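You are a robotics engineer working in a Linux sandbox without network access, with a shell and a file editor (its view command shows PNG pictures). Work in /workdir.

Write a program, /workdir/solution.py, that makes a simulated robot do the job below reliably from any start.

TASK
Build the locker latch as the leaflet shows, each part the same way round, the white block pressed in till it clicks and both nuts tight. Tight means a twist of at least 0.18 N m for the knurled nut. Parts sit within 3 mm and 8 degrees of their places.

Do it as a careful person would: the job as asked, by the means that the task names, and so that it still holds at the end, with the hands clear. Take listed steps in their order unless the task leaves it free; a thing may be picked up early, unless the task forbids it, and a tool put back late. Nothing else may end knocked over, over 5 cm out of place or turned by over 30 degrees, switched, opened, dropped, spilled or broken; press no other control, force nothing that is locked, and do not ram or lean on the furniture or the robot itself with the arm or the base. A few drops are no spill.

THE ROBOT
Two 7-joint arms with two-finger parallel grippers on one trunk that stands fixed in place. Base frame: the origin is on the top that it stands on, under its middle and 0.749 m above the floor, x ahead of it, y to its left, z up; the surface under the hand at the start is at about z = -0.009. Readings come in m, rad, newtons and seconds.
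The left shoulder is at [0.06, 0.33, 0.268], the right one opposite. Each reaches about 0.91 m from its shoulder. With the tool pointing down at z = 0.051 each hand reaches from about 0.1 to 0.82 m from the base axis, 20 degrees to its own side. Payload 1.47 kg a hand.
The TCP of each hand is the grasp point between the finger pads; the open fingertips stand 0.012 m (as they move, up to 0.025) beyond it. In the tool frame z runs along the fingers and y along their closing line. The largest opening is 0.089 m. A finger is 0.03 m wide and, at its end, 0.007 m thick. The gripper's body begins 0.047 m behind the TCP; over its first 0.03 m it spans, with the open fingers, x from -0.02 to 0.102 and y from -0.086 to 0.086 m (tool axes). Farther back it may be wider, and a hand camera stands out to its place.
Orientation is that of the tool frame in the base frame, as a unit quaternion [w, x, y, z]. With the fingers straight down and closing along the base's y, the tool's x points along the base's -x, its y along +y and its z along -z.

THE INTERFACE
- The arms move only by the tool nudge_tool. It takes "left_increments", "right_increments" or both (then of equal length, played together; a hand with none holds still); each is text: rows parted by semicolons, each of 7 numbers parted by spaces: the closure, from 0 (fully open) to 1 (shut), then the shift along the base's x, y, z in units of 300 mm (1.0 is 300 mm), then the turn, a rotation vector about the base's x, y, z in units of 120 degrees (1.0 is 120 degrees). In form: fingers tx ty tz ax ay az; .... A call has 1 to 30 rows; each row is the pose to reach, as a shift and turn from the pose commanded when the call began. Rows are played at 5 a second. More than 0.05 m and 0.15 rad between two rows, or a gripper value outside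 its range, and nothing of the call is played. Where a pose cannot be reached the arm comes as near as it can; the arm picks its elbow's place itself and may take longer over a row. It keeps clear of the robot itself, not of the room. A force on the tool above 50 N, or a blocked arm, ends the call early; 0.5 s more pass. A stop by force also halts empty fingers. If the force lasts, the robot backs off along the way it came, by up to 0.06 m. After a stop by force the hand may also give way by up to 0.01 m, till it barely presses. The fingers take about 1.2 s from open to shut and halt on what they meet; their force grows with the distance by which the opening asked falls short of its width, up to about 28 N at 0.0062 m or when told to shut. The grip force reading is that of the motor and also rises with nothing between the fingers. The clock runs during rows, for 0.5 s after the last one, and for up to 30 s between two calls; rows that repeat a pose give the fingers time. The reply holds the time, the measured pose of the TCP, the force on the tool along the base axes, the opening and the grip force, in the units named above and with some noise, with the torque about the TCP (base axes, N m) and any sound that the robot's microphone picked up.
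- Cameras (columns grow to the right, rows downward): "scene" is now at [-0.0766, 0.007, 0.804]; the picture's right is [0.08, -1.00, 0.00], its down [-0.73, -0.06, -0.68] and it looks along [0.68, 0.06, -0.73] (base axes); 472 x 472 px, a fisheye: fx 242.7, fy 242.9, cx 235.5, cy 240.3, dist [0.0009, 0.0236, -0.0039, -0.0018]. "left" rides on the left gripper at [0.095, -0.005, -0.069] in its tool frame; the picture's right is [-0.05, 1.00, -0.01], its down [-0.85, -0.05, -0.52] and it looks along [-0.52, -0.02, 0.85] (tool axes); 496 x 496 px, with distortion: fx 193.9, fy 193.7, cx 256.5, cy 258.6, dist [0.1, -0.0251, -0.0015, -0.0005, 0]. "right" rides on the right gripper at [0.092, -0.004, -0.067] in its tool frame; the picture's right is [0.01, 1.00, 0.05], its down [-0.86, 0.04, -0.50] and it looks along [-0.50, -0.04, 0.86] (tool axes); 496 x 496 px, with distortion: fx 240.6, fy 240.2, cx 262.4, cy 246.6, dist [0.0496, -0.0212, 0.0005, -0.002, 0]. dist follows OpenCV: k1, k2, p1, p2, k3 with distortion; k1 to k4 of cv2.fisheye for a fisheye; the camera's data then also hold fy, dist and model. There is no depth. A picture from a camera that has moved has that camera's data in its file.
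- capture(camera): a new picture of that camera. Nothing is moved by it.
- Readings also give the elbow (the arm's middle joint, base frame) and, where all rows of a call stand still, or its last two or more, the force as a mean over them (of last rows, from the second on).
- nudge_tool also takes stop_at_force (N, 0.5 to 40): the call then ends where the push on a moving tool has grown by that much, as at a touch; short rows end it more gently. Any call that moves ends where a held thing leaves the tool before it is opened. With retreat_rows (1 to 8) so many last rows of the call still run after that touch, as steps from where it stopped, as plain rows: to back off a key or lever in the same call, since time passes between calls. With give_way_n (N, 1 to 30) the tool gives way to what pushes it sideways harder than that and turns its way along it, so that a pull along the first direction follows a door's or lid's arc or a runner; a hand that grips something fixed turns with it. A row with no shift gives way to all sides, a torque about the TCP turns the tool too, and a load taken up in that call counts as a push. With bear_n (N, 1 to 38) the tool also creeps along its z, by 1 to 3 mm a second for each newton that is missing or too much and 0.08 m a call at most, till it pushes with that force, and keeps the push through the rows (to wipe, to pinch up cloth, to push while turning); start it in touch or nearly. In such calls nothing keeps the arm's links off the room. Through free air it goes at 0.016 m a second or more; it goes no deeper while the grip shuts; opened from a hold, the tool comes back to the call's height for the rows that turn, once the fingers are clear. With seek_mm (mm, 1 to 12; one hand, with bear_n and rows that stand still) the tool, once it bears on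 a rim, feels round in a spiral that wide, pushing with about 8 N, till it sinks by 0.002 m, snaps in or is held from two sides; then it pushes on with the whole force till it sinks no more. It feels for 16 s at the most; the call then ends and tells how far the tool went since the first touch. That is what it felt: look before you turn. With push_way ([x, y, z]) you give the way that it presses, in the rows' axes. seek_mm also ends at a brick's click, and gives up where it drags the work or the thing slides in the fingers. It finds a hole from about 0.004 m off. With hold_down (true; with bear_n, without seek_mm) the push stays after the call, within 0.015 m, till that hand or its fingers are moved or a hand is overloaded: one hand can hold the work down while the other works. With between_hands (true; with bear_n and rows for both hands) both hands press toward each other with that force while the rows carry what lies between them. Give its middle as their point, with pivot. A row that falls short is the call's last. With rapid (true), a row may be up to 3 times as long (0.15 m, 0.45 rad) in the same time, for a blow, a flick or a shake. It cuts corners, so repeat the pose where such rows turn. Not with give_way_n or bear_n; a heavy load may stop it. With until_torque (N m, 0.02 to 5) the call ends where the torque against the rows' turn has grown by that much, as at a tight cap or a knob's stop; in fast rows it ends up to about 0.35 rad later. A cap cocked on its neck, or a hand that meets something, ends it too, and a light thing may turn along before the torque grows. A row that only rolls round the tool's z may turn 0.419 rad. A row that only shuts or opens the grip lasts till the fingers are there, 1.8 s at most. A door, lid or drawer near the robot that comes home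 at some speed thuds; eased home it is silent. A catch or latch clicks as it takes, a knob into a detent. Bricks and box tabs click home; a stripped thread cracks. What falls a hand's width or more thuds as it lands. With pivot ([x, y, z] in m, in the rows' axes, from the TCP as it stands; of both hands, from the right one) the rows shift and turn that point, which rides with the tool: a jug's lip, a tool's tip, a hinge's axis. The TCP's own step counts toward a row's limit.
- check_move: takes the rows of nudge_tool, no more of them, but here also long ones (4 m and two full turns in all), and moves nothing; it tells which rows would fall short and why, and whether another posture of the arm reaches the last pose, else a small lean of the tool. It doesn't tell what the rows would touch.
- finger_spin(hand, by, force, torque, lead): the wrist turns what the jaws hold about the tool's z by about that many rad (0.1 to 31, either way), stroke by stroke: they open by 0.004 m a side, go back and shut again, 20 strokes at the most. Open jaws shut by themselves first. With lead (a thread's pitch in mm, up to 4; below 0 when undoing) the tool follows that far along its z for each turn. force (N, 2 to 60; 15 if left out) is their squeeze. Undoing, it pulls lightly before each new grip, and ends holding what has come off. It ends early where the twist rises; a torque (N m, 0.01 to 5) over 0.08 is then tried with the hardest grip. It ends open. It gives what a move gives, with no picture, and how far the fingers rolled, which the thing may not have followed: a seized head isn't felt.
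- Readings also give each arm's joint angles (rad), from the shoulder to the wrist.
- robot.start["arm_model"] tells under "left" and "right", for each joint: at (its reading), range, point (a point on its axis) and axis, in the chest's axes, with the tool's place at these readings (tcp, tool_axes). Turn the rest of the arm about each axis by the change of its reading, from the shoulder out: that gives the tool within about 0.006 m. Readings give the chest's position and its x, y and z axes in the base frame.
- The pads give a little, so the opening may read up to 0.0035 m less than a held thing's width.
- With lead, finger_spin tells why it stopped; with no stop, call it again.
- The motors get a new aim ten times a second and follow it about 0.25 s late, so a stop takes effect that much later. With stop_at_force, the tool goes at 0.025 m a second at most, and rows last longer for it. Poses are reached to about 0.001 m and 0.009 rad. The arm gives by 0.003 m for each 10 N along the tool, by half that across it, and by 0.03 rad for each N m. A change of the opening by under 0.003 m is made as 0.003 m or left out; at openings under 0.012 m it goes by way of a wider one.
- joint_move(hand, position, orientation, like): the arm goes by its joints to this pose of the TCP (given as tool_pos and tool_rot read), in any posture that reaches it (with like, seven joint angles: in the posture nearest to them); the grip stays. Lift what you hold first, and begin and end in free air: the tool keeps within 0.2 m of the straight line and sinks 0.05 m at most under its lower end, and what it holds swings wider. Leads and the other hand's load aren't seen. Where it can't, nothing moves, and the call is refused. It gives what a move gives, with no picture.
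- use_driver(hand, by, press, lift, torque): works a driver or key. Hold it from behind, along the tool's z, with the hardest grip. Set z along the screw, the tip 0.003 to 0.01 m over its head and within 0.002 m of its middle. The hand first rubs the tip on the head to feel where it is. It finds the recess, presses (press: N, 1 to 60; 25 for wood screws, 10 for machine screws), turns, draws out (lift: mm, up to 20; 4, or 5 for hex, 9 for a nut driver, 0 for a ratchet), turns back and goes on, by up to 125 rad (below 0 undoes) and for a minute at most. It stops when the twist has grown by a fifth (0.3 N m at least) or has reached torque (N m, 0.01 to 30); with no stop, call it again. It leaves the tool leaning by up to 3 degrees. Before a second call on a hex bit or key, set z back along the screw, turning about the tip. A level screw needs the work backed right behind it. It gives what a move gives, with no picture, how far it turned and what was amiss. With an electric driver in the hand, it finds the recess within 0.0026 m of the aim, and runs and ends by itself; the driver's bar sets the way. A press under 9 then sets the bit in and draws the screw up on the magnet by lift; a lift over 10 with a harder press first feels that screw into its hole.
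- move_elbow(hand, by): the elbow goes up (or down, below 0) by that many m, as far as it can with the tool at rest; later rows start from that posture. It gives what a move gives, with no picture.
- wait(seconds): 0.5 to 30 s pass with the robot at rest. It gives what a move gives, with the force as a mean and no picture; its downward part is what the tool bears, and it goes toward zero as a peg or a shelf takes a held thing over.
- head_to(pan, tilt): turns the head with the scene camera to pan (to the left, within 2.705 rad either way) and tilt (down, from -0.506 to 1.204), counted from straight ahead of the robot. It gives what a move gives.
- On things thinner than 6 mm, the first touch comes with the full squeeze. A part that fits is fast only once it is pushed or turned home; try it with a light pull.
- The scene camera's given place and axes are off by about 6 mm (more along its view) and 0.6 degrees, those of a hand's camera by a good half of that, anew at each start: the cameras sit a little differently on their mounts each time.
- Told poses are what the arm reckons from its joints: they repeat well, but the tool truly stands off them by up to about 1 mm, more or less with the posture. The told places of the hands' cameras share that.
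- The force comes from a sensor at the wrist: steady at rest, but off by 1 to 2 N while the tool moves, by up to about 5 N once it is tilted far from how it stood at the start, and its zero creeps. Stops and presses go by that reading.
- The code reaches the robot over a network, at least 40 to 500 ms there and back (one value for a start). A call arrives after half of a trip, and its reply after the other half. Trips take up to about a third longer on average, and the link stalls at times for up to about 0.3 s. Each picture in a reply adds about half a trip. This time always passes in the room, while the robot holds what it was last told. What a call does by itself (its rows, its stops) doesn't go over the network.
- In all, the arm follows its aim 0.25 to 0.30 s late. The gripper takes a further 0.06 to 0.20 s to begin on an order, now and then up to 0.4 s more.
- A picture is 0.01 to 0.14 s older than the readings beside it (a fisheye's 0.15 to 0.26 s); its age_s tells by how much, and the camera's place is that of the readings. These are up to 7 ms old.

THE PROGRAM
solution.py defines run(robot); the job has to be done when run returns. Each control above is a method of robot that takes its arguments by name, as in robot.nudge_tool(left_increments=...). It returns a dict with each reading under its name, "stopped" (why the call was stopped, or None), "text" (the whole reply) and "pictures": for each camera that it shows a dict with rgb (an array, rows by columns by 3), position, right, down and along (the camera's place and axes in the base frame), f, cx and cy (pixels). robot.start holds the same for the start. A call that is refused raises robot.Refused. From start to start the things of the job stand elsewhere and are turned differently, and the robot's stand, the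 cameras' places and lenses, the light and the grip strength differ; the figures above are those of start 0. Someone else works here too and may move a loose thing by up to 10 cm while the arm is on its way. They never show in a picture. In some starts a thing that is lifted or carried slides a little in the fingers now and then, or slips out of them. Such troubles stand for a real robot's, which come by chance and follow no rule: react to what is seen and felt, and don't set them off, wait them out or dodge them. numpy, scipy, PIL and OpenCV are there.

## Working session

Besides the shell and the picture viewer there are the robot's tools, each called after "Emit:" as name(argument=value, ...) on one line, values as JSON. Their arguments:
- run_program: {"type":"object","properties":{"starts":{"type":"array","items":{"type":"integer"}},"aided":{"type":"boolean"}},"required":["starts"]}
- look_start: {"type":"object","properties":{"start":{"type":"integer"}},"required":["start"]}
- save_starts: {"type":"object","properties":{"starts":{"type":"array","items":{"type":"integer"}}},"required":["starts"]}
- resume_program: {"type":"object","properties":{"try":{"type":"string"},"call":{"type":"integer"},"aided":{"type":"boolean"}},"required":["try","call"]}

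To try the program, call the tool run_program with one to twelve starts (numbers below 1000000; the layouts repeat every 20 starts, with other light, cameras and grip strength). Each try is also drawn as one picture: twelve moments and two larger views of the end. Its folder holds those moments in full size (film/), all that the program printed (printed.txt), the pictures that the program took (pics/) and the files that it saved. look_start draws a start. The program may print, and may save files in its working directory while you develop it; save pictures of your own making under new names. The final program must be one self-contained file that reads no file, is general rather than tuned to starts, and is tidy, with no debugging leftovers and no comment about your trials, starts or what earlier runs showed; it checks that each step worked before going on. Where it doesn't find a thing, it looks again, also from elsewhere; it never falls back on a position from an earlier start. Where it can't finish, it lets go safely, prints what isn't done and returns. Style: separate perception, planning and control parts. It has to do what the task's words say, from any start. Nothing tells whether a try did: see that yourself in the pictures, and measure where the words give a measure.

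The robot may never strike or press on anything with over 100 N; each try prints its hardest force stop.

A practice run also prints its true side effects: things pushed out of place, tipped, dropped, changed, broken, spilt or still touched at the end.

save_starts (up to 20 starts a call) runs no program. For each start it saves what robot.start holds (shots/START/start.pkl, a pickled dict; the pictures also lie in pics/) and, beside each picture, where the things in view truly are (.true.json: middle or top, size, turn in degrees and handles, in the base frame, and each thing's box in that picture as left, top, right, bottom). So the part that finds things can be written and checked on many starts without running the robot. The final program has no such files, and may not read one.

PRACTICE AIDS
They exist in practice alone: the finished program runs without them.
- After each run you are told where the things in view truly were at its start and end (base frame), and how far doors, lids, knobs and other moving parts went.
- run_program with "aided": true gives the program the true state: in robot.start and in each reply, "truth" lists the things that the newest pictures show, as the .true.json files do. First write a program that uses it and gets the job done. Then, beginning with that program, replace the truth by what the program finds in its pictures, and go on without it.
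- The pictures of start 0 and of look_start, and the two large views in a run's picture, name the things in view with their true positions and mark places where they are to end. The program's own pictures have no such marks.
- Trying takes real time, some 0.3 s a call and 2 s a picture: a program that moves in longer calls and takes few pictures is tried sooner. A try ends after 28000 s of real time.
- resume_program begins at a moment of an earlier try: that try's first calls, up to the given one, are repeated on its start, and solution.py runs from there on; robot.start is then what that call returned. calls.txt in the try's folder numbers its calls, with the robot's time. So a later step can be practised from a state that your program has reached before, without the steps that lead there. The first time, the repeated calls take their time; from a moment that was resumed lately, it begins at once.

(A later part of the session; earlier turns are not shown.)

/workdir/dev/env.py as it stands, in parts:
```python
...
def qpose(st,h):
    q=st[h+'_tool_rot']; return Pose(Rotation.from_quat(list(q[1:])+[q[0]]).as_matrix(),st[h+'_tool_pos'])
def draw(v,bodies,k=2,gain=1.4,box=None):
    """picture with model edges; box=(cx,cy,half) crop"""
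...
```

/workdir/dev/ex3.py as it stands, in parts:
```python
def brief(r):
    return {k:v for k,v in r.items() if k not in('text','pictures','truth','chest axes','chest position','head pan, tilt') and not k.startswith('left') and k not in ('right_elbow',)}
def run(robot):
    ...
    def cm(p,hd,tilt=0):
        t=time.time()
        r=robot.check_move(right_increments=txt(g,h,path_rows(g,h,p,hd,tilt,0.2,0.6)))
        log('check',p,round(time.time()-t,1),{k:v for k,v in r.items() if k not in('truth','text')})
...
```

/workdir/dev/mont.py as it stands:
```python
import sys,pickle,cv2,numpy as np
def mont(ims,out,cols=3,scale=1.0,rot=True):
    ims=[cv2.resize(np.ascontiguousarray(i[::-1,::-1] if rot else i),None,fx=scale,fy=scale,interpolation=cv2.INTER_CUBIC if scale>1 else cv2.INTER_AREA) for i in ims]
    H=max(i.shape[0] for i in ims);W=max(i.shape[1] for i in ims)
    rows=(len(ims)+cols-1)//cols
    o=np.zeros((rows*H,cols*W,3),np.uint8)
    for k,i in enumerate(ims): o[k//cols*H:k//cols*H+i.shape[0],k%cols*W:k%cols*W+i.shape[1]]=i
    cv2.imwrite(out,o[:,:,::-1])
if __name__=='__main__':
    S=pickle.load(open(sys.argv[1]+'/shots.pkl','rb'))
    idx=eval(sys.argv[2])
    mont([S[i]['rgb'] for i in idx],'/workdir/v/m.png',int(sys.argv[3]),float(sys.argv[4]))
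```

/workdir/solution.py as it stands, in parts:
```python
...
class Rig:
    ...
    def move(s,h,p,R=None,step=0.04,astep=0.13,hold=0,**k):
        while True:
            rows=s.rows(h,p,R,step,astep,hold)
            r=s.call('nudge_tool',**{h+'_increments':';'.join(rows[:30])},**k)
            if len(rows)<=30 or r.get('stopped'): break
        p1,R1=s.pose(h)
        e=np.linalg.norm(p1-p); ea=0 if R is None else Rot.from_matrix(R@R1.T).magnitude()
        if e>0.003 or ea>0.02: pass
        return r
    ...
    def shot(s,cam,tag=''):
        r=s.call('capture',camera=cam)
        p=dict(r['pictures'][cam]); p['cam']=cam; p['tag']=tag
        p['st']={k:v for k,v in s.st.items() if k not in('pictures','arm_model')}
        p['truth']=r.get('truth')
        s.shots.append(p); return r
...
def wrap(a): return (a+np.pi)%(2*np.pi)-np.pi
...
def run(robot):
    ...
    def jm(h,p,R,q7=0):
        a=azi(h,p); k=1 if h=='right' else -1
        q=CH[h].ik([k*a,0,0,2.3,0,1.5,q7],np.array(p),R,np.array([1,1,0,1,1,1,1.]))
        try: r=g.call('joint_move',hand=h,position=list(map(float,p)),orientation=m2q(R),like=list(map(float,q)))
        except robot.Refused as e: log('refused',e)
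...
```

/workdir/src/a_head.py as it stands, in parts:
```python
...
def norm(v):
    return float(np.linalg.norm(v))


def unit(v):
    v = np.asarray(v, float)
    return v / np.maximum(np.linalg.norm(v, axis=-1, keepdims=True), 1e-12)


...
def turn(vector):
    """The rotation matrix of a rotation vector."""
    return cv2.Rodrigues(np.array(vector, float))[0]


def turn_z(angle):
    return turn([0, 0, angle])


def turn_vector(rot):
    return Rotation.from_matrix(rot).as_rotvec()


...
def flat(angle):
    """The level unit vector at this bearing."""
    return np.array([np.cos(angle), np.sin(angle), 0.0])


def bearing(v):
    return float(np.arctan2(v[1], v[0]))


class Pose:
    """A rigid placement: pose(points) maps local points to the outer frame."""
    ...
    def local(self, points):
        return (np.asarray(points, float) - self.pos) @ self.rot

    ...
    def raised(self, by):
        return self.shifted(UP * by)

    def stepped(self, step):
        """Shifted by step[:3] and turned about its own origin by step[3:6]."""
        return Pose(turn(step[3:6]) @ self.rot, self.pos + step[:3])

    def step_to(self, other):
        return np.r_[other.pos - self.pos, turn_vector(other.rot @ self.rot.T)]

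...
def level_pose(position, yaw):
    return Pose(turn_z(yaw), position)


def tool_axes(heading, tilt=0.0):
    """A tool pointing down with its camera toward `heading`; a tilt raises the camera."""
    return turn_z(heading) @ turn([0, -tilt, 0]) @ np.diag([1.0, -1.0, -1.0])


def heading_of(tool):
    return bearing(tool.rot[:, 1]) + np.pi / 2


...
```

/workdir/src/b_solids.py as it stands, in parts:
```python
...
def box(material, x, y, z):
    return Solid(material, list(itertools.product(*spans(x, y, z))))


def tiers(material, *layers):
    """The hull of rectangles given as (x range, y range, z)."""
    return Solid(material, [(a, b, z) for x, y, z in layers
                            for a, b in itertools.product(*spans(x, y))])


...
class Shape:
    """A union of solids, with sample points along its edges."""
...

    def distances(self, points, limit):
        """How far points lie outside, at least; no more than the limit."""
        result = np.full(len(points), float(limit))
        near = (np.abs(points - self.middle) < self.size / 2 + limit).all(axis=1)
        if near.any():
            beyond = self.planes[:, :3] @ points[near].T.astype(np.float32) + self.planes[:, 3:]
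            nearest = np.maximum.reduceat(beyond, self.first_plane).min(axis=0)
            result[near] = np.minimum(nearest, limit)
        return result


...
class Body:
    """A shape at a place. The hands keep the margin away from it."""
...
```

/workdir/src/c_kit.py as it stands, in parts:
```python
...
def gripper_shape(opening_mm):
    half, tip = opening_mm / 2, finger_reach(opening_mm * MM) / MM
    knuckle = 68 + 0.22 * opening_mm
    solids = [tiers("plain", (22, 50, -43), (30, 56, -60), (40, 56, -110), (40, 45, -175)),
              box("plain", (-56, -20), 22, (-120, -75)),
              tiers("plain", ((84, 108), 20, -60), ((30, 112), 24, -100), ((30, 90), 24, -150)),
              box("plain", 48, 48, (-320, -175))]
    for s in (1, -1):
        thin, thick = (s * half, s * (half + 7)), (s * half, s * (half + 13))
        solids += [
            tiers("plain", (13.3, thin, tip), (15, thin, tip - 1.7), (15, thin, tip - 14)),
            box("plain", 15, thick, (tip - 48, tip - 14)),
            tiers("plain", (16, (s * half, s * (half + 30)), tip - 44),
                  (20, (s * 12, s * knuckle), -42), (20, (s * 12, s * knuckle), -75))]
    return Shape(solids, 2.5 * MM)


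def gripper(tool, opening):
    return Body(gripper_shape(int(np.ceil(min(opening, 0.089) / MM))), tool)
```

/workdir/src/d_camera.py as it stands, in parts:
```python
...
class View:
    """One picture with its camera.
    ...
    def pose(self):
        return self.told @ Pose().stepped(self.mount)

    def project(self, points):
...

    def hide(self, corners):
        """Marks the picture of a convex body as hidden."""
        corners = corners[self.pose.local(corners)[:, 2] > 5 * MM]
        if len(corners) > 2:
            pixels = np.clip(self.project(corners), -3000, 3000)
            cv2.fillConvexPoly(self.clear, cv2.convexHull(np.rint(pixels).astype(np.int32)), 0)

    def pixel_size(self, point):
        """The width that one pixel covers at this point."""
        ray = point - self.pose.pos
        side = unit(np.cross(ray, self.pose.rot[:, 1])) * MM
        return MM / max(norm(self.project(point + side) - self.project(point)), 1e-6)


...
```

View /workdir/v/m.png

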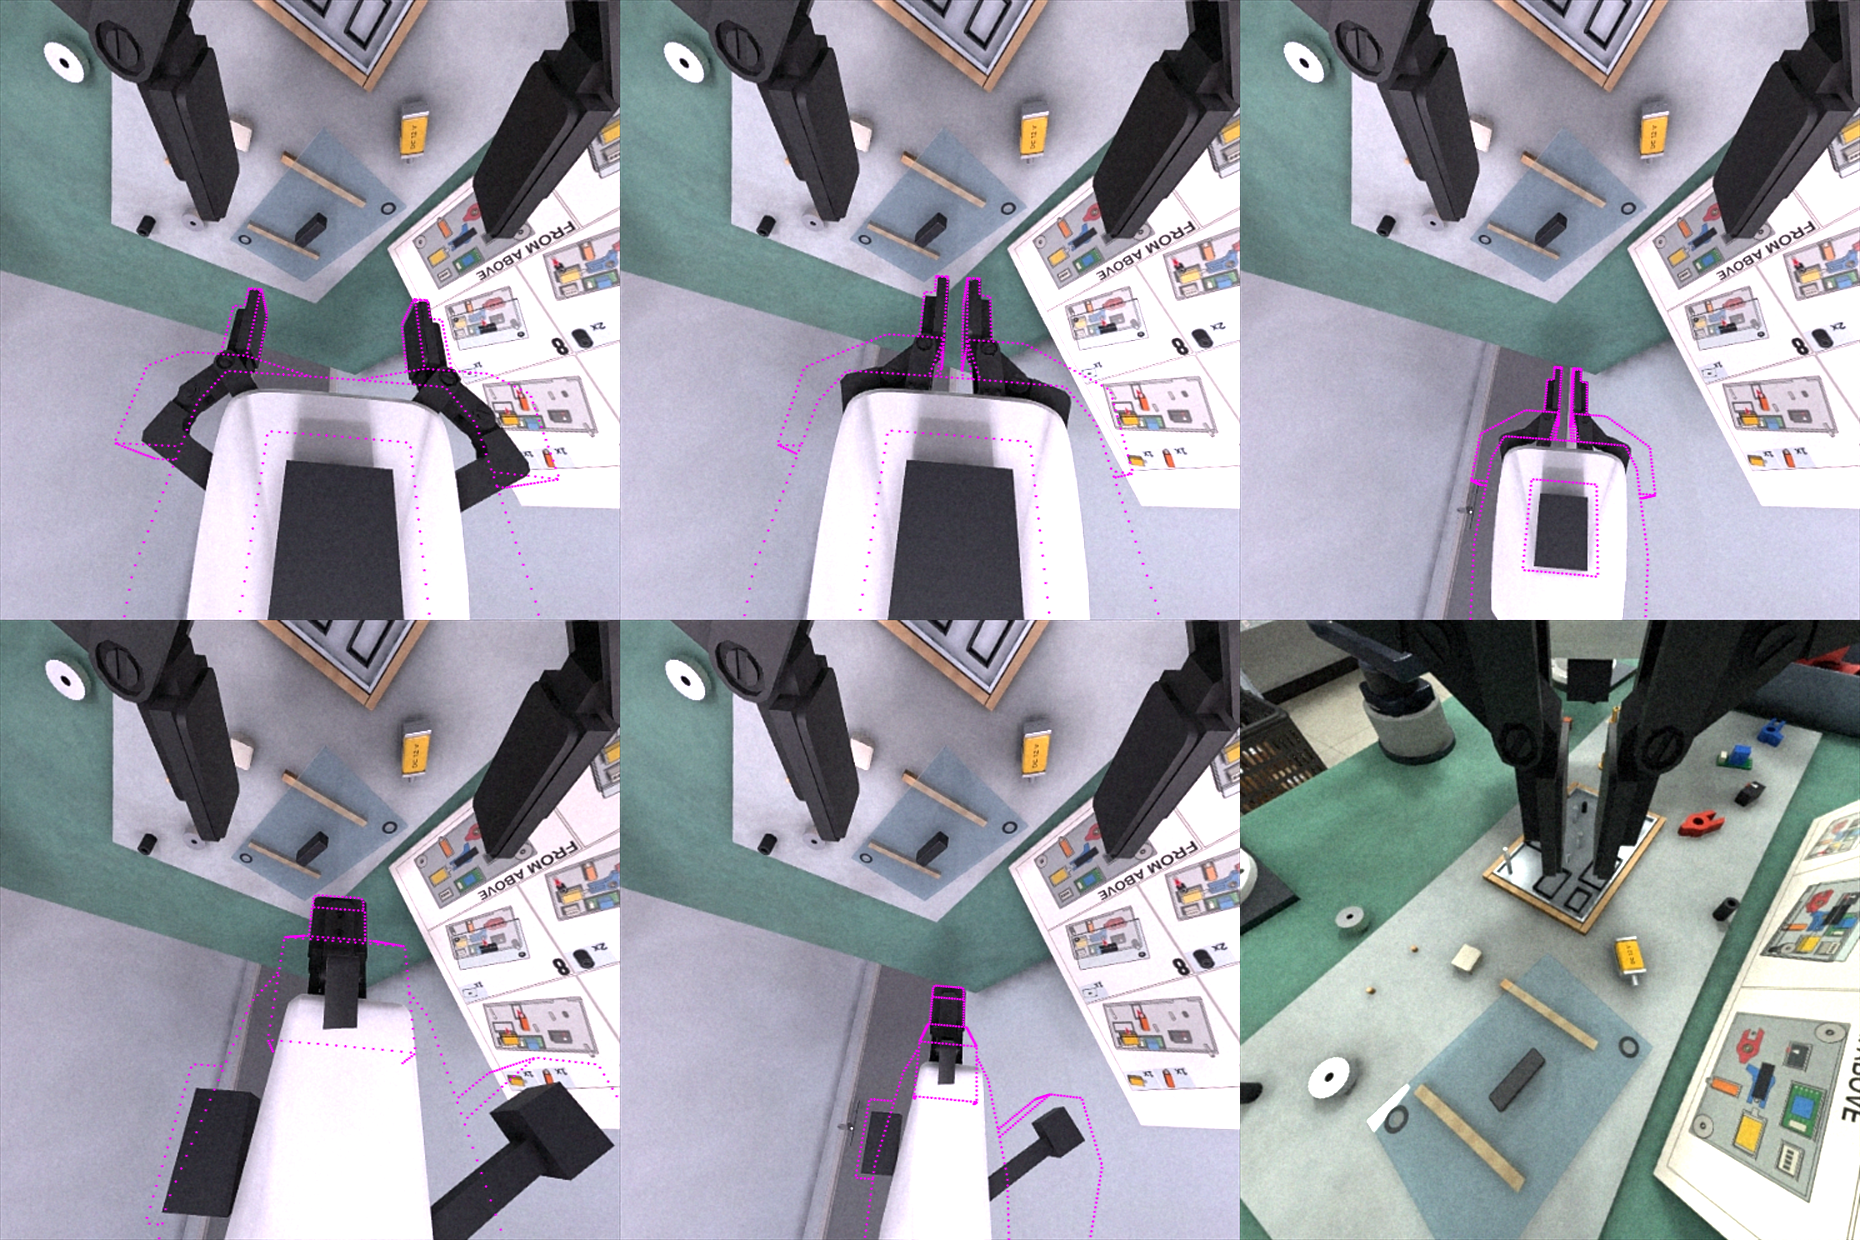

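```bash
cd /workdir
python3 - <<'E'
s=open('src/c_kit.py').read()
s=s.replace("knuckle = 68 + 0.22 * opening_mm","knuckle = 64 + 0.27 * opening_mm")
s=s.replace('''tiers("plain", (22, 50, -43), (30, 56, -60), (40, 56, -110), (40, 45, -175)),''','''tiers("plain", (21, 46, -46), (27, 54, -60), (38, 54, -110), (40, 45, -175)),''')
s=s.replace('''box("plain", (-56, -20), 22, (-120, -75))''','''box("plain", (-55, -20), 22, (-125, -77))''')
s=s.replace('''((84, 108), 20, -60), ((30, 112), 24, -100), ((30, 90), 24, -150))''','''((84, 110), 20, -62), ((50, 116), 22, -95), ((30, 70), 22, -150))''')
s=s.replace('''            tiers("plain", (16, (s * half, s * (half + 30)), tip - 44),
                  (20, (s * 12, s * knuckle), -42), (20, (s * 12, s * knuckle), -75))]''','''            tiers("plain", (17, (s * half, s * (half + 17)), tip - 38),
                  (17, (s * half * 0.6, s * (half + 34)), tip - 52),
                  (17, (s * 12, s * knuckle), -62), (12, (s * 12, s * knuckle), -85))]''')
open('src/c_kit.py','w').write(s)
s=open('src/d_camera.py').read()
a=s.index("    def hide(self, corners):"); b=s.index("    def pixel_size")
s=s[:a]+'''    def blot(self, mask, points):
        """Clears the picture of these points' hull from a mask."""
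        points = points[self.pose.local(points)[:, 2] > 5 * MM]
        if len(points) > 2:
            pixels = np.clip(self.project(points), -3000, 3000)
            cv2.fillConvexPoly(mask, cv2.convexHull(np.rint(pixels).astype(np.int32)), 0)

    def hide(self, hulls, rim):
        """Marks the pictures of convex hulls as hidden, with a rim of so many pixels."""
        mask = np.ones_like(self.clear)
        for points in hulls:
            self.blot(mask, points)
        self.clear &= cv2.erode(mask, np.ones((2 * rim + 1, 2 * rim + 1), np.uint8))

'''+s[b:]
open('src/d_camera.py','w').write(s)
s=open('src/b_solids.py').read()
s=s.replace('''    def distances(self, points, limit):
        return self.shape''','''    def hulls(self):
        """For each solid, points that span it."""
        return [self.pose(np.vstack([solid.corners, self.shape.points[self.shape.owner == i]]))
                for i, solid in enumerate(self.shape.solids)]

    def distances(self, points, limit):
        return self.shape''')
open('src/b_solids.py','w').write(s)
E
cat > /tmp/t.py <<'E'
exec(open('/workdir/dev/env.py').read())
S=pickle.load(open('/workdir/runs/009_start24/shots.pkl','rb')); MO=pickle.load(open('/workdir/dev/mo24.pkl','rb'))
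ims=[]
for i in (0,2,6,11):
    p=S[i]; v=View(p,MO[p['cam']])
    ims.append(draw(v,[gripper(qpose(p['st'],'right'),p['st']['right_opening'])],1,2.2))
for i in (1,5):
    p=S[i]; v=View(p,MO[p['cam']]); h=gripper(qpose(p['st'],'right'),p['st']['right_opening']).hulls(); v.hide(h[:2]+h[4:],2)
    im=draw(v,[],1,2); im[v.clear==0,0]=120; ims.append(im)
for s in (2,3):
    st=pickle.load(open(f'/workdir/shots/{s}/start.pkl','rb')); v=View(st['pictures']['left'],np.zeros(6)); h=gripper(qpose(st,'left'),.089).hulls(); v.hide(h[:2]+h[4:],2)
    im=draw(v,[],1,1.5); im[v.clear==0,0]=120; ims.append(im)
mont(ims,'/workdir/v/m.png',4,0.9)
E
python3 /tmp/t.py; cat runs/007_start24/log.txt | cut -c1-260 | head -30; grep -h -i -m5 "sound" runs/*/log.txt runs/*/printed.txt | cut -c1-300 | head
```

```text
go left [0.33 0.42 0.3 ] 0 0 err 0.0008 0.0069 [0.182, -0.728, -0.361, 2.409, -0.237, 1.436, -0.063] None
jm [ 0.496 -0.718  0.     2.587 -0.     1.273  0.496] [0.476, -0.717, 0.017, 2.587, 0.01, 1.274, 0.487] [0.2997, -0.1998, 0.2498] 2.4 4.199999999999999
jm [ 0.764 -0.486  0.     2.436 -0.     1.191 -2.136] [0.77, -0.485, -0.005, 2.435, -0.003, 1.192, -2.133] [0.2999, -0.1001, 0.2499] 2.1 3.8000000000000007
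jm [ 0.764 -0.486  0.     2.436 -0.     1.191  2.764] [0.789, -0.485, -0.019, 2.436, -0.014, 1.192, 2.773] [0.3001, -0.1002, 0.2497] 3.7 6.299999999999999
jm [ 1.024 -0.625  0.     2.827 -0.     0.94   1.024] [0.993, -0.63, 0.033, 2.831, 0.023, 0.935, 1.005] [0.2001, -0.1, 0.1499] 1.9 2.900000000000002
check [0.2, -0.1, 0.02] 0.1 {'stopped': None, 'every row is in reach': '', 'pictures': {}}
check [0.047, -0.08, 0.02] 0.2 {'stopped': None, 'right hand would fall short': "row 2 (row 2: the arm would meet the robot's body; short by 0.018 m and 0.0 rad; no clear posture reaches the last pose from here)", 'pictures': {}}
check [0.047, -0.08, 0.02] 0.1 {'stopped': None, 'every row is in reach': '', 'pictures': {}}
check [0.19, -0.36, 0.02] 0.2 {'stopped': None, 'right hand would fall short': 'row 2 (row 2: joint 2, 4 at its end (1 is at the shoulder); short by 0.122 m and 0.0 rad; another posture of the arm reaches the last pose)', 'pictures': {}}
check [0.131, -0.266, 0.02] 0.2 {'stopped': None, 'right hand would fall short': 'row 2 (row 2: joint 2, 4 at its end (1 is at the shoulder); short by 0.084 m and 0.262 rad; no clear posture reaches the last pose from here; it does with the tool turned by [-0.
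check [0.33, 0.35, 0.25] 0.4 {'stopped': None, 'right hand would fall short': 'row 3 (row 3: the arm is stretched; short by 0.047 m and 0.07 rad; no clear posture reaches the last pose from here; it does with the tool turned by [0.524, -0.052, 0.0] rad about t
check [0.9, -0.3, 0.1] 0.5 {'stopped': None, 'right hand would fall short': 'row 4 (row 4: the arm is stretched; short by 0.13 m and 0.0 rad; no clear posture reaches the last pose from here)', 'pictures': {}}
check [0.2, -0.1, 0.02] 1.0 {'stopped': None, 'right hand would fall short': "row 6 (row 6: the arm would meet the robot's body; short by 0.0 m and 0.07 rad; another posture of the arm reaches the last pose)", 'pictures': {}}
go right [ 0.17 -0.05  0.05] 0 0 err 0.0005 0.0098 [1.04, -0.178, 0.169, 2.84, 0.079, 0.485, 1.14] None
[0.1697, -0.0498, 0.0498] [0.001, 1.0, -0.001, -0.003] [-0.1, -0.3, 0.0]
[0.1697, -0.0498, 0.0498] [0.001, 1.0, -0.001, -0.003] [-0.1, -0.1, 0.0]
[0.1697, -0.0498, 0.0498] [0.001, 1.0, -0.001, -0.003] [-0.2, -0.2, 0.0]
open 0.089 0.0888 0.1
touch stopped in row 21 (right hand): the force on the tool changed by as much as was asked; the commanded pose now lies on the row's line, as far along as the tool got [0.1706, -0.0499, 0.0036] [-0.1, 0.0, 0.3]
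[0.1706, -0.05, 0.0036] [0.0, -0.1, 0.3]
bear ([0.1706, -0.05, 0.0035], [-0.6, -1.2, 3.3])
[0.1706, -0.05, 0.0035] [-0.5, -1.1, 3.4]
up30 [0.1701, -0.05, 0.032] [0.0, -0.1, 0.2]
open 0.07 0.0699 0.1
touch stopped in row 14 (right hand): the force on the tool changed by as much as was asked; the commanded pose now lies on the row's line, as far along as the tool got [0.1699, -0.0497, 0.01] [-0.1, 0.0, 0.2]
[0.1698, -0.0497, 0.01] [-0.1, -0.2, 0.2]
bear ([0.1703, -0.0491, 0.0097], [-1.1, -0.3, 4.5])
[0.1703, -0.0491, 0.0097] [-0.9, -0.2, 4.4]
up30 [0.17, -0.0501, 0.0382] [-0.1, -0.1, 0.0]
open 0.05 0.0496 0.1
```

View /workdir/v/m.png

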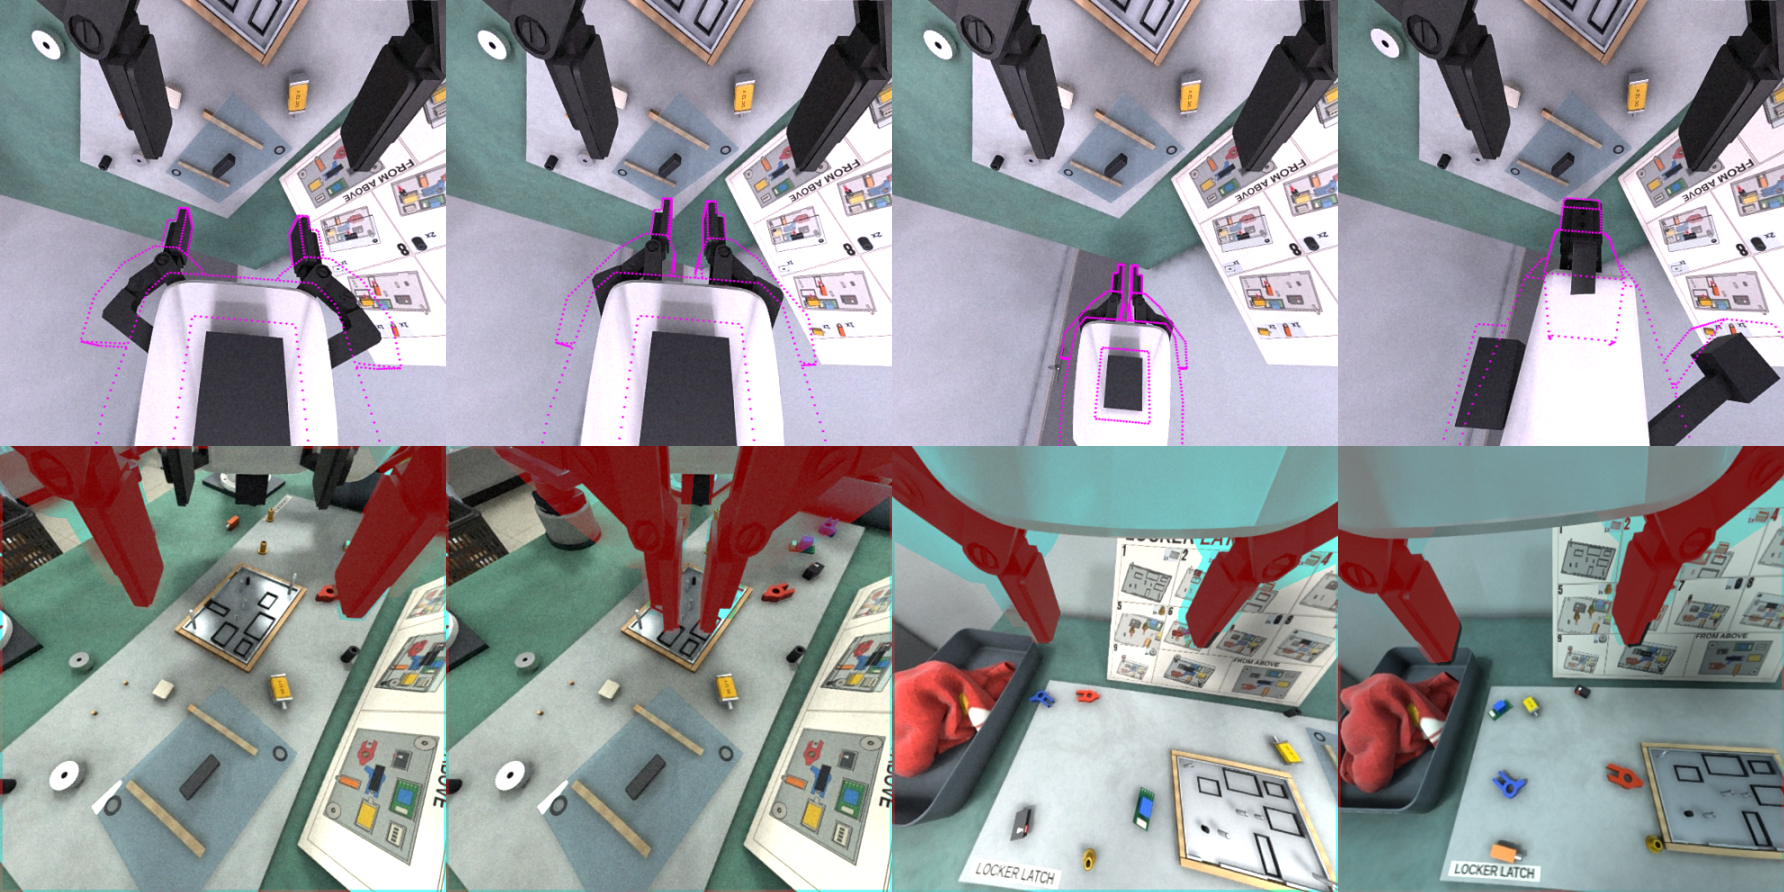

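```bash
cd /workdir
cat > src/g_arm.py <<'E'


# =============================================================================
# Planning: arm kinematics and routes
# =============================================================================

ROW_SHIFT = 0.045
ROW_TURN = 0.14
MOST_ROWS = 30


class Linkage:
    """The kinematics of one arm."""

    def __init__(self, model, chest):
        self.at, self.limits = np.array(model["at"]), np.array(model["range"])
        self.points, self.axes = chest(model["point"]), unit(model["axis"]) @ chest.rot.T
        u, _, vt = np.linalg.svd(np.array(model["tool_axes"]).T)
        self.tool = chest @ Pose(u @ vt, model["tcp"])
        self.shoulder, self.sense = self.points[0], np.sign(self.axes[0][2])

    def place(self, joints):
        """The tool's pose, and a point and the axis of each joint."""
        rot, pos = np.eye(3), np.zeros(3)
        points, axes = np.empty((7, 3)), np.empty((7, 3))
        for i in range(7):
            points[i], axes[i] = rot @ self.points[i] + pos, rot @ self.axes[i]
            rot = rot @ turn(self.axes[i] * (joints[i] - self.at[i]))
            pos = points[i] - rot @ self.points[i]
        return Pose(rot, pos) @ self.tool, points, axes

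    def limbs(self, joints):
        """Points along the arm from the shoulder to the flange."""
        _, points, axes = self.place(joints)
        bend = points[4] + axes[4] * (axes[4] @ (points[3] - points[4]))
        line = [points[0], points[3], bend, points[4], points[6]]
        return np.vstack([np.linspace(a, b, int(norm(b - a) / 0.05) + 2)
                          for a, b in zip(line, line[1:])])

    def solve(self, joints, goal, freedom=np.ones(7), steps=40):
        """The joints that reach a pose with the least change, or None."""
        joints = np.array(joints, float)
        for _ in range(steps):
            tool, points, axes = self.place(joints)
            error = tool.step_to(goal)
            if norm(error) < 5e-4:
                return joints
            slopes = np.vstack([np.cross(axes, tool.pos - points).T, axes.T]) * freedom
            change = slopes.T @ np.linalg.solve(slopes @ slopes.T + 1e-4 * np.eye(6), error)
            joints += change * min(1, 0.35 / max(np.abs(change).max(), 1e-9))
        return None

    def slack(self, joints):
        """How far the nearest joint is from its end."""
        return float(np.minimum(joints - self.limits[:, 0], self.limits[:, 1] - joints).min())

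    def strain(self, joints):
        """A cost for postures near a joint's end or with the wrist or the elbow straight."""
        return (4 * max(0.4 - self.slack(joints), 0) + 4 * max(0.35 - abs(joints[5]), 0)
                + 2 * max(0.9 - joints[3], 0) + 0.5 * abs(joints[2]) + (abs(joints[4]) > 2.2))

    def postures(self, goal):
        """Yields postures that reach a pose: the plain one, then with the elbow or wrist turned."""
        side = bearing(goal([0, 0, -0.25]) - self.shoulder)
        roll = self.sense * wrap(side - heading_of(goal))
        for swing, flip in ((0, 0), (0.7, 0), (-0.7, 0), (0, 1), (0.5, 1), (-0.5, 1)):
            seed = [self.sense * side - swing, 0, swing, 2.2, flip * np.pi,
                    0.94 - 1.88 * flip, roll + flip * np.pi]
            joints = self.solve(seed, goal, np.array([1, 1, 0, 1, 1, 1, 1]))
            if joints is not None:
                joints[::2] = wrap(joints[::2])
                if self.slack(joints) > 0.08:
                    yield joints

    def follow(self, joints, poses):
        """The postures in which the arm would pass these poses, or None if it can't."""
        passed = []
        for pose in poses:
            reached = self.solve(joints, pose, steps=8)
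            if (reached is None or np.abs(reached - joints).max() > 0.7
                    or self.slack(reached) < min(0.04, self.slack(joints))):
                return None
            joints = reached
            passed.append(joints)
        return passed


def track(start, goal, laps=0, round_about=None, step=ROW_SHIFT):
    """Row poses from one tool pose to another, straight or in an arc round a point."""
    swing = wrap(heading_of(goal) - heading_of(start)) + 2 * np.pi * laps
    lean = turn_vector(start.rot.T @ turn_z(-swing) @ goal.rot)
    centre, arc = np.zeros(3), 0.0
    if round_about is not None:
        centre = round_about
        arc = wrap(bearing(goal.pos - centre) - bearing(start.pos - centre))
    first, last = start.pos - centre, turn_z(-arc) @ (goal.pos - centre)
    length = norm(last - first) + abs(arc) * max(norm(first[:2]), norm(last[:2]))
    count = int(max(length / step, (abs(swing) + norm(lean)) / ROW_TURN)) + 1
    return [Pose(turn_z(swing * f) @ start.rot @ turn(lean * f),
                 centre + turn_z(arc * f) @ (first + (last - first) * f))
            for f in np.arange(1, count + 1) / count]


def at_least(pose, height):
    return pose.raised(max(height - pose.pos[2], 0))


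@dataclass
class Space:
    """The room in which one arm moves, with its fingers so far open and perhaps a load."""
    linkage: Linkage
    obstacles: list
    opening: float
    load: Body = None

    def room(self, tool, limit=0.015):
        """The least gap between the hand with its load and anything else."""
        bodies = [gripper(tool, self.opening)]
        if self.load is not None:
            bodies.append(Body(self.load.shape, tool @ self.load.pose))
        return min(body.gap(other, limit) for body in bodies for other in self.obstacles)

    def limbs_clear(self, joints):
        points = self.linkage.limbs(joints)
        points = points[np.linalg.norm(points - self.linkage.shoulder, axis=1) > 0.2]
        return all(body.distances(points, 0.06).min() > 0.05 for body in self.obstacles)

    def lifted_clear(self, tool, need=0.012):
        """The pose raised till it has room, or None."""
        for rise in np.arange(0, 0.25, 0.01):
            if self.room(tool.raised(rise)) >= need:
                return tool.raised(rise)
        return None

    def passable(self, poses, need):
        halves = [a.stepped(a.step_to(b) / 2) for a, b in zip(poses, poses[1:])]
        return all(self.room(pose) >= need for pose in poses + halves)

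    def routes(self, start, joints, goal):
        """Yields clear ways to a pose, low ones first, each with the posture at its end."""
        need = min(self.room(start), self.room(goal)) - 0.004
        swing = wrap(heading_of(goal) - heading_of(start))
        top = max(start.pos[2], goal.pos[2])
        for laps, about in itertools.product((0, -np.sign(swing)), (None, self.linkage.shoulder)):
            for height in [0, *(top + np.array([0, 0.015, 0.03, 0.06, 0.1, 0.16, 0.24]))]:
                stops = [at_least(start, height), at_least(goal, height)]
                poses = track(*stops, laps, about)
                if not self.passable(stops[:1] + poses, need):
                    continue
                if height > start.pos[2]:
                    poses = track(start, stops[0]) + stops[:1] + poses
                if height > goal.pos[2]:
                    poses = poses + stops[1:] + track(stops[1], goal)
                passed = self.linkage.follow(joints, poses)
                if passed and all(self.limbs_clear(posture) for posture in passed[::-3]):
                    yield poses, passed[-1]
                break

    def swing_clear(self, joints, posture):
        """Whether the arm can go straight by its joints from one posture to another."""
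        return all(self.room(self.linkage.place(between)[0], 0.04) > 0.03 and self.limbs_clear(between)
                   for between in np.linspace(joints, posture, 25))
E
cat > src/i_control.py <<'E'


# =============================================================================
# Control: the arms
# =============================================================================

WIDEST = 0.089


class Setback(Exception):
    """A step didn't go as planned."""


class Rig:
    """The robot with its latest readings."""

    def __init__(self, robot, scene):
        self.robot, self.scene, self.state = robot, scene, dict(robot.start)
        chest = Pose(np.array(self.state["chest axes"]).T, self.state["chest position"])
        self.arms = [Arm(self, hand, Linkage(self.state["arm_model"][hand], chest)) for hand in HANDS]
        self.mounts = {camera: np.zeros(6) for camera in (*HANDS, "scene")}

    def call(self, control, **arguments):
        try:
            reply = getattr(self.robot, control)(**arguments)
        except self.robot.Refused as refusal:
            note("refused", control, refusal)  # DEV
            raise Setback(f"{control} was refused: {refusal}") from refusal
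        self.state.update(reply)
        trace(control, arguments, reply)  # DEV
        return reply

    def look(self, camera):
        """A new view, with the robot's own arms marked as hidden."""
        picture = self.call("capture", camera=camera)["pictures"][camera]
        keep(camera, picture, self.state)  # DEV
        view = View(picture, self.mounts[camera])
        for arm in self.arms:
            hulls = gripper(arm.tool, arm.opening).hulls()
            if arm.hand == camera:
                view.hide(hulls[:2] + hulls[4:], 1)
            else:
                view.hide(hulls, 4)
            limbs = arm.linkage.limbs(arm.joints)
            view.hide([point + 0.085 * BALL for point in limbs if norm(point - view.pose.pos) > 0.2], 0)
        return view


class Arm:
    """One arm with its gripper and camera."""

    def __init__(self, rig, hand, linkage):
        self.rig, self.hand, self.linkage = rig, hand, linkage
        self.side = np.sign(linkage.shoulder[1])
        self.closure, self.load = 0.0, None
        self.rest = Pose(tool_axes(-self.side * 70 * DEG), [0.30, self.side * 0.45, 0.32])

    @property
    def tool(self):
        w, x, y, z = self.rig.state[f"{self.hand}_tool_rot"]
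        return Pose(Rotation.from_quat([x, y, z, w]).as_matrix(), self.rig.state[f"{self.hand}_tool_pos"])

    @property
    def joints(self):
        return np.array(self.rig.state[f"{self.hand}_joint angles"])

    @property
    def opening(self):
        return self.rig.state[f"{self.hand}_opening"]

    @property
    def force(self):
        return np.array(self.rig.state[f"{self.hand}_force"])

    @property
    def space(self):
        return Space(self.linkage, self.rig.scene.obstacles(), self.opening, self.load)

    def look(self):
        return self.rig.look(self.hand)

    def rows(self, poses):
        steps = [self.tool.step_to(pose) / np.repeat([0.3, 120 * DEG], 3) for pose in poses]
        text = ";".join(" ".join(f"{v:.6f}" for v in (self.closure, *step)) for step in steps)
        return {f"{self.hand}_increments": text}

    def nudge(self, poses, **options):
        return self.rig.call("nudge_tool", **self.rows(poses), **options)

    def can_reach(self, poses):
        """Asks the robot whether it can pass these poses from where it is."""
        chosen = poses[::-(len(poses) // MOST_ROWS + 1)][::-1]
        return "fall short" not in self.rig.call("check_move", **self.rows(chosen))["text"]

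    def play(self, poses):
        """Moves through free air along row poses and comes to rest."""
        poses = poses + poses[-1:]
        for chunk in np.array_split(np.arange(len(poses)), (len(poses) - 1) // MOST_ROWS + 1):
            rows = [poses[i] for i in chunk]
            if chunk[0]:
                lag = poses[chunk[0] - 1].step_to(self.tool)
                rows = [row.stepped(lag * f) for row, f in zip(rows, np.linspace(1, 0, len(rows)))]
            stopped = self.nudge(rows)["stopped"]
            miss = self.tool.step_to(rows[-1])
            if stopped or norm(miss[:3]) > 0.015 or norm(miss[3:]) > 0.06:
                raise Setback(f"the {self.hand} arm fell short: {stopped}")

    def glide(self, goal, step=0.02):
        self.play(track(self.tool, goal, step=step))

    def set_opening(self, width):
        self.closure = float(np.clip(1 - width / WIDEST, 0, 1))
        self.nudge([self.tool] * 2)

    def travel(self, goal, posture=None):
        """Goes to a pose in free air, in about the given posture or else the plain one."""
        posture = next(self.linkage.postures(goal), None) if posture is None else posture
        if posture is None:
            raise Setback(f"the {self.hand} arm doesn't reach there")
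        for poses, reached in self.space.routes(self.tool, self.joints, goal):
            if np.abs(reached - posture).max() < 0.9 and self.can_reach(poses):
                self.play(poses)
                if np.abs(self.joints - posture).max() < 1.1:
                    return
                break
        self.swing(goal, posture)

    def swing(self, goal, posture):
        """Changes the posture by a joint move, well above the work."""
        space = self.space
        for height in (0.2, 0.28, 0.36):
            rise = track(self.tool, at_least(self.tool, height))
            above = at_least(goal, height)
            first = self.linkage.follow(self.joints, rise)
            last = self.linkage.follow(posture, track(self.linkage.place(posture)[0], above))
            if first and last and space.swing_clear(first[-1], last[-1]):
                if self.tool.pos[2] < height - 0.01:
                    self.play(rise)
                x, y, z, w = Rotation.from_matrix(above.rot).as_quat().tolist()
                self.rig.call("joint_move", hand=self.hand, position=above.pos.tolist(),
                              orientation=[w, x, y, z], like=last[-1].tolist())
                self.glide(goal, ROW_SHIFT)
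                return
        raise Setback(f"the {self.hand} arm has no clear way there")

    def park(self):
        if norm(self.tool.pos - self.rest.pos) > 0.02:
            self.travel(self.rest)
E
python3 - <<'E'
s=open('/workdir/src/c_kit.py').read()
s+='''

BALL = unit([corner for corner in itertools.product((-1, 0, 1), repeat=3) if any(corner)])
ROBOT_STAND = [
    Body(Shape([rod("plain", 55, (-15, 170), (-50, 0, 0)), rod("plain", 40, (170, 800), (-70, 0, 0))],
               8 * MM), Pose(), 8 * MM),
    *[Body(Shape([box("plain", 78, 78, (-15, 2)), rod("plain", 66, (0, 330))], 8 * MM),
           Pose(pos=(0.06, side * 0.33, 0)), 4 * MM) for side in (1, -1)]]
'''
open('/workdir/src/c_kit.py','w').write(s)
E
cat > dev/devhead.py <<'E'

import pickle as _pk, time as _time, traceback as _tb
_LOG = open("log.txt", "w"); _SHOTS = open("shots.pkl", "wb"); _ST = {"calls": 0, "shots": 0, "t": 0, "tag": "", "t0": _time.time()}
np.set_printoptions(precision=2, suppress=True, linewidth=200)
def note(*a):
    print("[%d c%d s%d r%d]" % (_ST["t"], _ST["calls"], _ST["shots"], _time.time() - _ST["t0"]), *[("%.4g" % x if isinstance(x, float) else x) for x in a], file=_LOG); _LOG.flush()
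def tag(t): _ST["tag"] = t
def trace(control, arguments, reply):
    _ST["calls"] += 1; _ST["t"] = reply.get("t", _ST["t"])
    known = ("_tool_pos", "_tool_rot", "_force", "_wrist_torque", "_opening", "joint angles", "_elbow", "chest position", "chest axes", "head pan, tilt", "pictures", "truth", "text", "mean force", "tool's z of", "every row is in reach")
    extra = {k: v for k, v in reply.items() if k != "t" and not k.endswith(known) and v is not None}
    if extra or control not in ("nudge_tool", "capture", "check_move", "wait"):
        note("   >", control, {k: (np.round(v, 2) if isinstance(v, list) else v) for k, v in arguments.items() if "increments" not in k}, str(extra).replace("the force on the tool changed by as much as was asked; the commanded pose now lies on the row's line, as far along as the tool got", "force")[:420])
def keep(camera, picture, state):
    p = dict(picture); p["cam"] = camera; p["tag"] = _ST["tag"]; p["call"] = _ST["calls"]
    p["st"] = {k: v for k, v in state.items() if k not in ("pictures", "text")}
    _pk.dump(p, _SHOTS); _SHOTS.flush(); _ST["shots"] += 1
E
cat > dev/build.py <<'E'
"""build.py [final] [extra files...]: concatenates src into solution.py"""
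import sys,glob
args=sys.argv[1:]; final='final' in args
parts=[open(f).read() for f in sorted(glob.glob('/workdir/src/*.py'))]
if final: text=''.join(l for l in ''.join(parts).splitlines(True) if '# DEV' not in l)
else: text=parts[0]+open('/workdir/dev/devhead.py').read()+''.join(parts[1:])+''.join('\n\n'+open(a).read() for a in args)
compile(text,'solution.py','exec'); open('/workdir/solution.py','w').write(text); print(len(text.splitlines()),'lines')
E
cat > dev/collect.py <<'E'
class FakeScene:
    def __init__(s,truth):
        T={t['name']:t for t in truth}; s.T=T
        L=T['leaflet']; z=L['foot_top_z'][0]
        leaf=Body(Shape([tiers('plain',(210,(-97,97),0),(210,(50,97),265))],8*MM),level_pose([*L['centre'][:2],z],L['yaw']*DEG),0.01)
        s.bodies=[leaf,*ROBOT_STAND,Body(Shape([box('plain',900,900,(-50,55))],0.2),Pose(pos=(0,0,z)))]
    def obstacles(s): return s.bodies
def eye_at(arm,eye,heading,tilt):
    rot=tool_axes(heading,tilt); return Pose(rot,eye-rot@[0.093,0,-0.068])
def run(robot):
    scene=FakeScene(robot.start['truth']); rig=Rig(robot,scene)
    for arm in sorted(rig.arms,key=lambda a:norm(a.tool.pos-a.rest.pos)): arm.park()
    rig.call('head_to',pan=0.0,tilt=1.1); rig.call('wait',seconds=0.5); tag('head'); rig.look('scene')
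    T={t['name']:t for t in rig.state['truth']}; c=np.array(T['latch case']['centre']); c[2]=T['latch case']['foot_top_z'][0]
    for arm in rig.arms:
        side=bearing(c-arm.linkage.shoulder)
        def visit(pose,t):
            pose=arm.space.lifted_clear(pose)
            try: arm.travel(pose); tag(t); arm.look(); note(t,arm.hand,pose.pos,arm.joints,arm.tool.step_to(pose)*1000)
            except Setback as e: note('SETBACK',t,pose.pos,e)
        for rel,tilt in ((150,0),(90,35),(30,0),(-30,35),(-90,0),(-150,35)):
            h=side+arm.side*rel*DEG; lean=(30-tilt)*DEG
            visit(eye_at(arm,c+0.185*(flat(h)*np.sin(lean)+UP*np.cos(lean)),h,tilt*DEG),'calib')
        for r,az,rel,tilt in ((0.30,-65,-80,22),(0.28,-20,-120,22),(0.28,30,-120,22),(0.46,15,-120,20),(0.46,-12,-120,15),(0.48,-38,-110,15)):
            p=arm.linkage.shoulder+r*flat(arm.side*az*DEG); p[2]=0.17
            visit(Pose(tool_axes(arm.side*(az+rel)*DEG,tilt*DEG),p),'survey')
        if arm.hand=='right':
            L=scene.bodies[0].pose; visit(eye_at(arm,L([0,-0.19,0.27]),L.yaw-np.pi/2,-22*DEG),'leaflet')
        arm.park()
E
cat >> dev/env.py <<'E'
def load(run):
    d=glob.glob(f'/workdir/runs/{run}_*' if isinstance(run,str) else f'/workdir/runs/{run:03d}_*')[0]; f=open(d+'/shots.pkl','rb'); out=[]
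    while True:
        try: out.append(pickle.load(f))
        except Exception: return out
def trace(*a): pass
def tag(t): pass
class FakeRobot:
    """kinematic stand-in for dry runs"""
    class Refused(Exception): pass
    def __init__(s,n):
        s.start=pickle.load(open(f'/workdir/shots/{n}/start.pkl','rb')); s.start['truth']=[]
        for c in ('scene','left','right'):
            for t in json.load(open(f'/workdir/shots/{n}/pics/000_{c}.true.json'))['things']:
                if not any(u['name']==t['name'] and u['centre']==t['centre'] for u in s.start['truth']): s.start['truth'].append(t)
        s.st=dict(s.start); s.st['stopped']=None; s.st['text']=''; s.L={h:Linkage(s.start['arm_model'][h],Pose(pos=s.start['chest position'])) for h in HANDS}; s.jm=0
    def put(s,h,q):
        t=s.L[h].place(q)[0]; x,y,z,w=Rotation.from_matrix(t.rot).as_quat(); s.st.update({h+'_joint angles':list(q),h+'_tool_pos':list(t.pos),h+'_tool_rot':[w,x,y,z]})
    def nudge_tool(s,**k):
        h='left' if 'left_increments' in k else 'right'; R=np.array([r.split() for r in k[h+'_increments'].split(';')],float); t=qpose(s.st,h); assert len(R)<=30
        P=[t.stepped(r[1:]*np.repeat([.3,120*DEG],3)) for r in R]; q=np.array(s.st[h+'_joint angles'])
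        for a,b in zip([t]+P,P):
            d=a.step_to(b); assert norm(d[:3])<=.05 and norm(d[3:])<=.15,d; q=s.L[h].solve(q,b)
        s.put(h,q); s.st[h+'_opening']=(1-R[-1,0])*.089; s.st['t']+=len(R)*.2+.8; return s.st
    def joint_move(s,hand,position,orientation,like): s.put(hand,np.array(like)); s.st['t']+=5; s.jm+=1; return s.st
    def check_move(s,**k): return s.st
    capture=head_to=wait=check_move
E
cat > /tmp/t.py <<'E'
exec(open('/workdir/dev/env.py').read()); exec(open('/workdir/dev/collect.py').read())
def note(*a):
    if 'SETBACK' in a[0]: print(*a)
for n in range(20):
    r=FakeRobot(n); t=time.time()
    if not any(x['name']=='latch case' for x in r.start['truth']): print(n,'no case'); continue
    try: run(r)
    except Setback as e: print('fail',e)
    print(n,round(r.st['t']),r.jm,round(time.time()-t,1))
E
python3 /tmp/t.py
```

```text
0 no case
1 109 4 1.2
2 99 2 1.0
3 108 4 1.2
4 89 0 0.8
5 116 4 1.4
6 95 2 0.9
7 96 2 1.0Traceback (most recent call last):
  File "/tmp/t.py", line 7, in <module>
    try: run(r)
         ~~~^^^
  File "<string>", line 23, in run
  File "<string>", line 19, in visit
  File "/workdir/src/i_control.py", line 122, in travel
    self.play(poses)
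    ~~~~~~~~~^^^^^^^
  File "/workdir/src/i_control.py", line 103, in play
    stopped = self.nudge(rows)["stopped"]
              ~~~~~~~~~~^^^^^^
  File "/workdir/src/i_control.py", line 88, in nudge
    return self.rig.call("nudge_tool", **self.rows(poses), **options)
           ~~~~~~~~~~~~~^^^^^^^^^^^^^^^^^^^^^^^^^^^^^^^^^^^^^^^^^^^^^
  File "/workdir/src/i_control.py", line 25, in call
    reply = getattr(self.robot, control)(**arguments)
  File "<string>", line 46, in nudge_tool
  File "/workdir/src/g_arm.py", line 44, in solve
    tool, points, axes = self.place(joints)
                         ~~~~~~~~~~^^^^^^^^
  File "/workdir/src/g_arm.py", line 28, in place
    rot = rot @ turn(self.axes[i] * (joints[i] - self.at[i]))
                                     ~~~~~~^^^
IndexError: too many indices for array: array is 0-dimensional, but 1 were indexed
```

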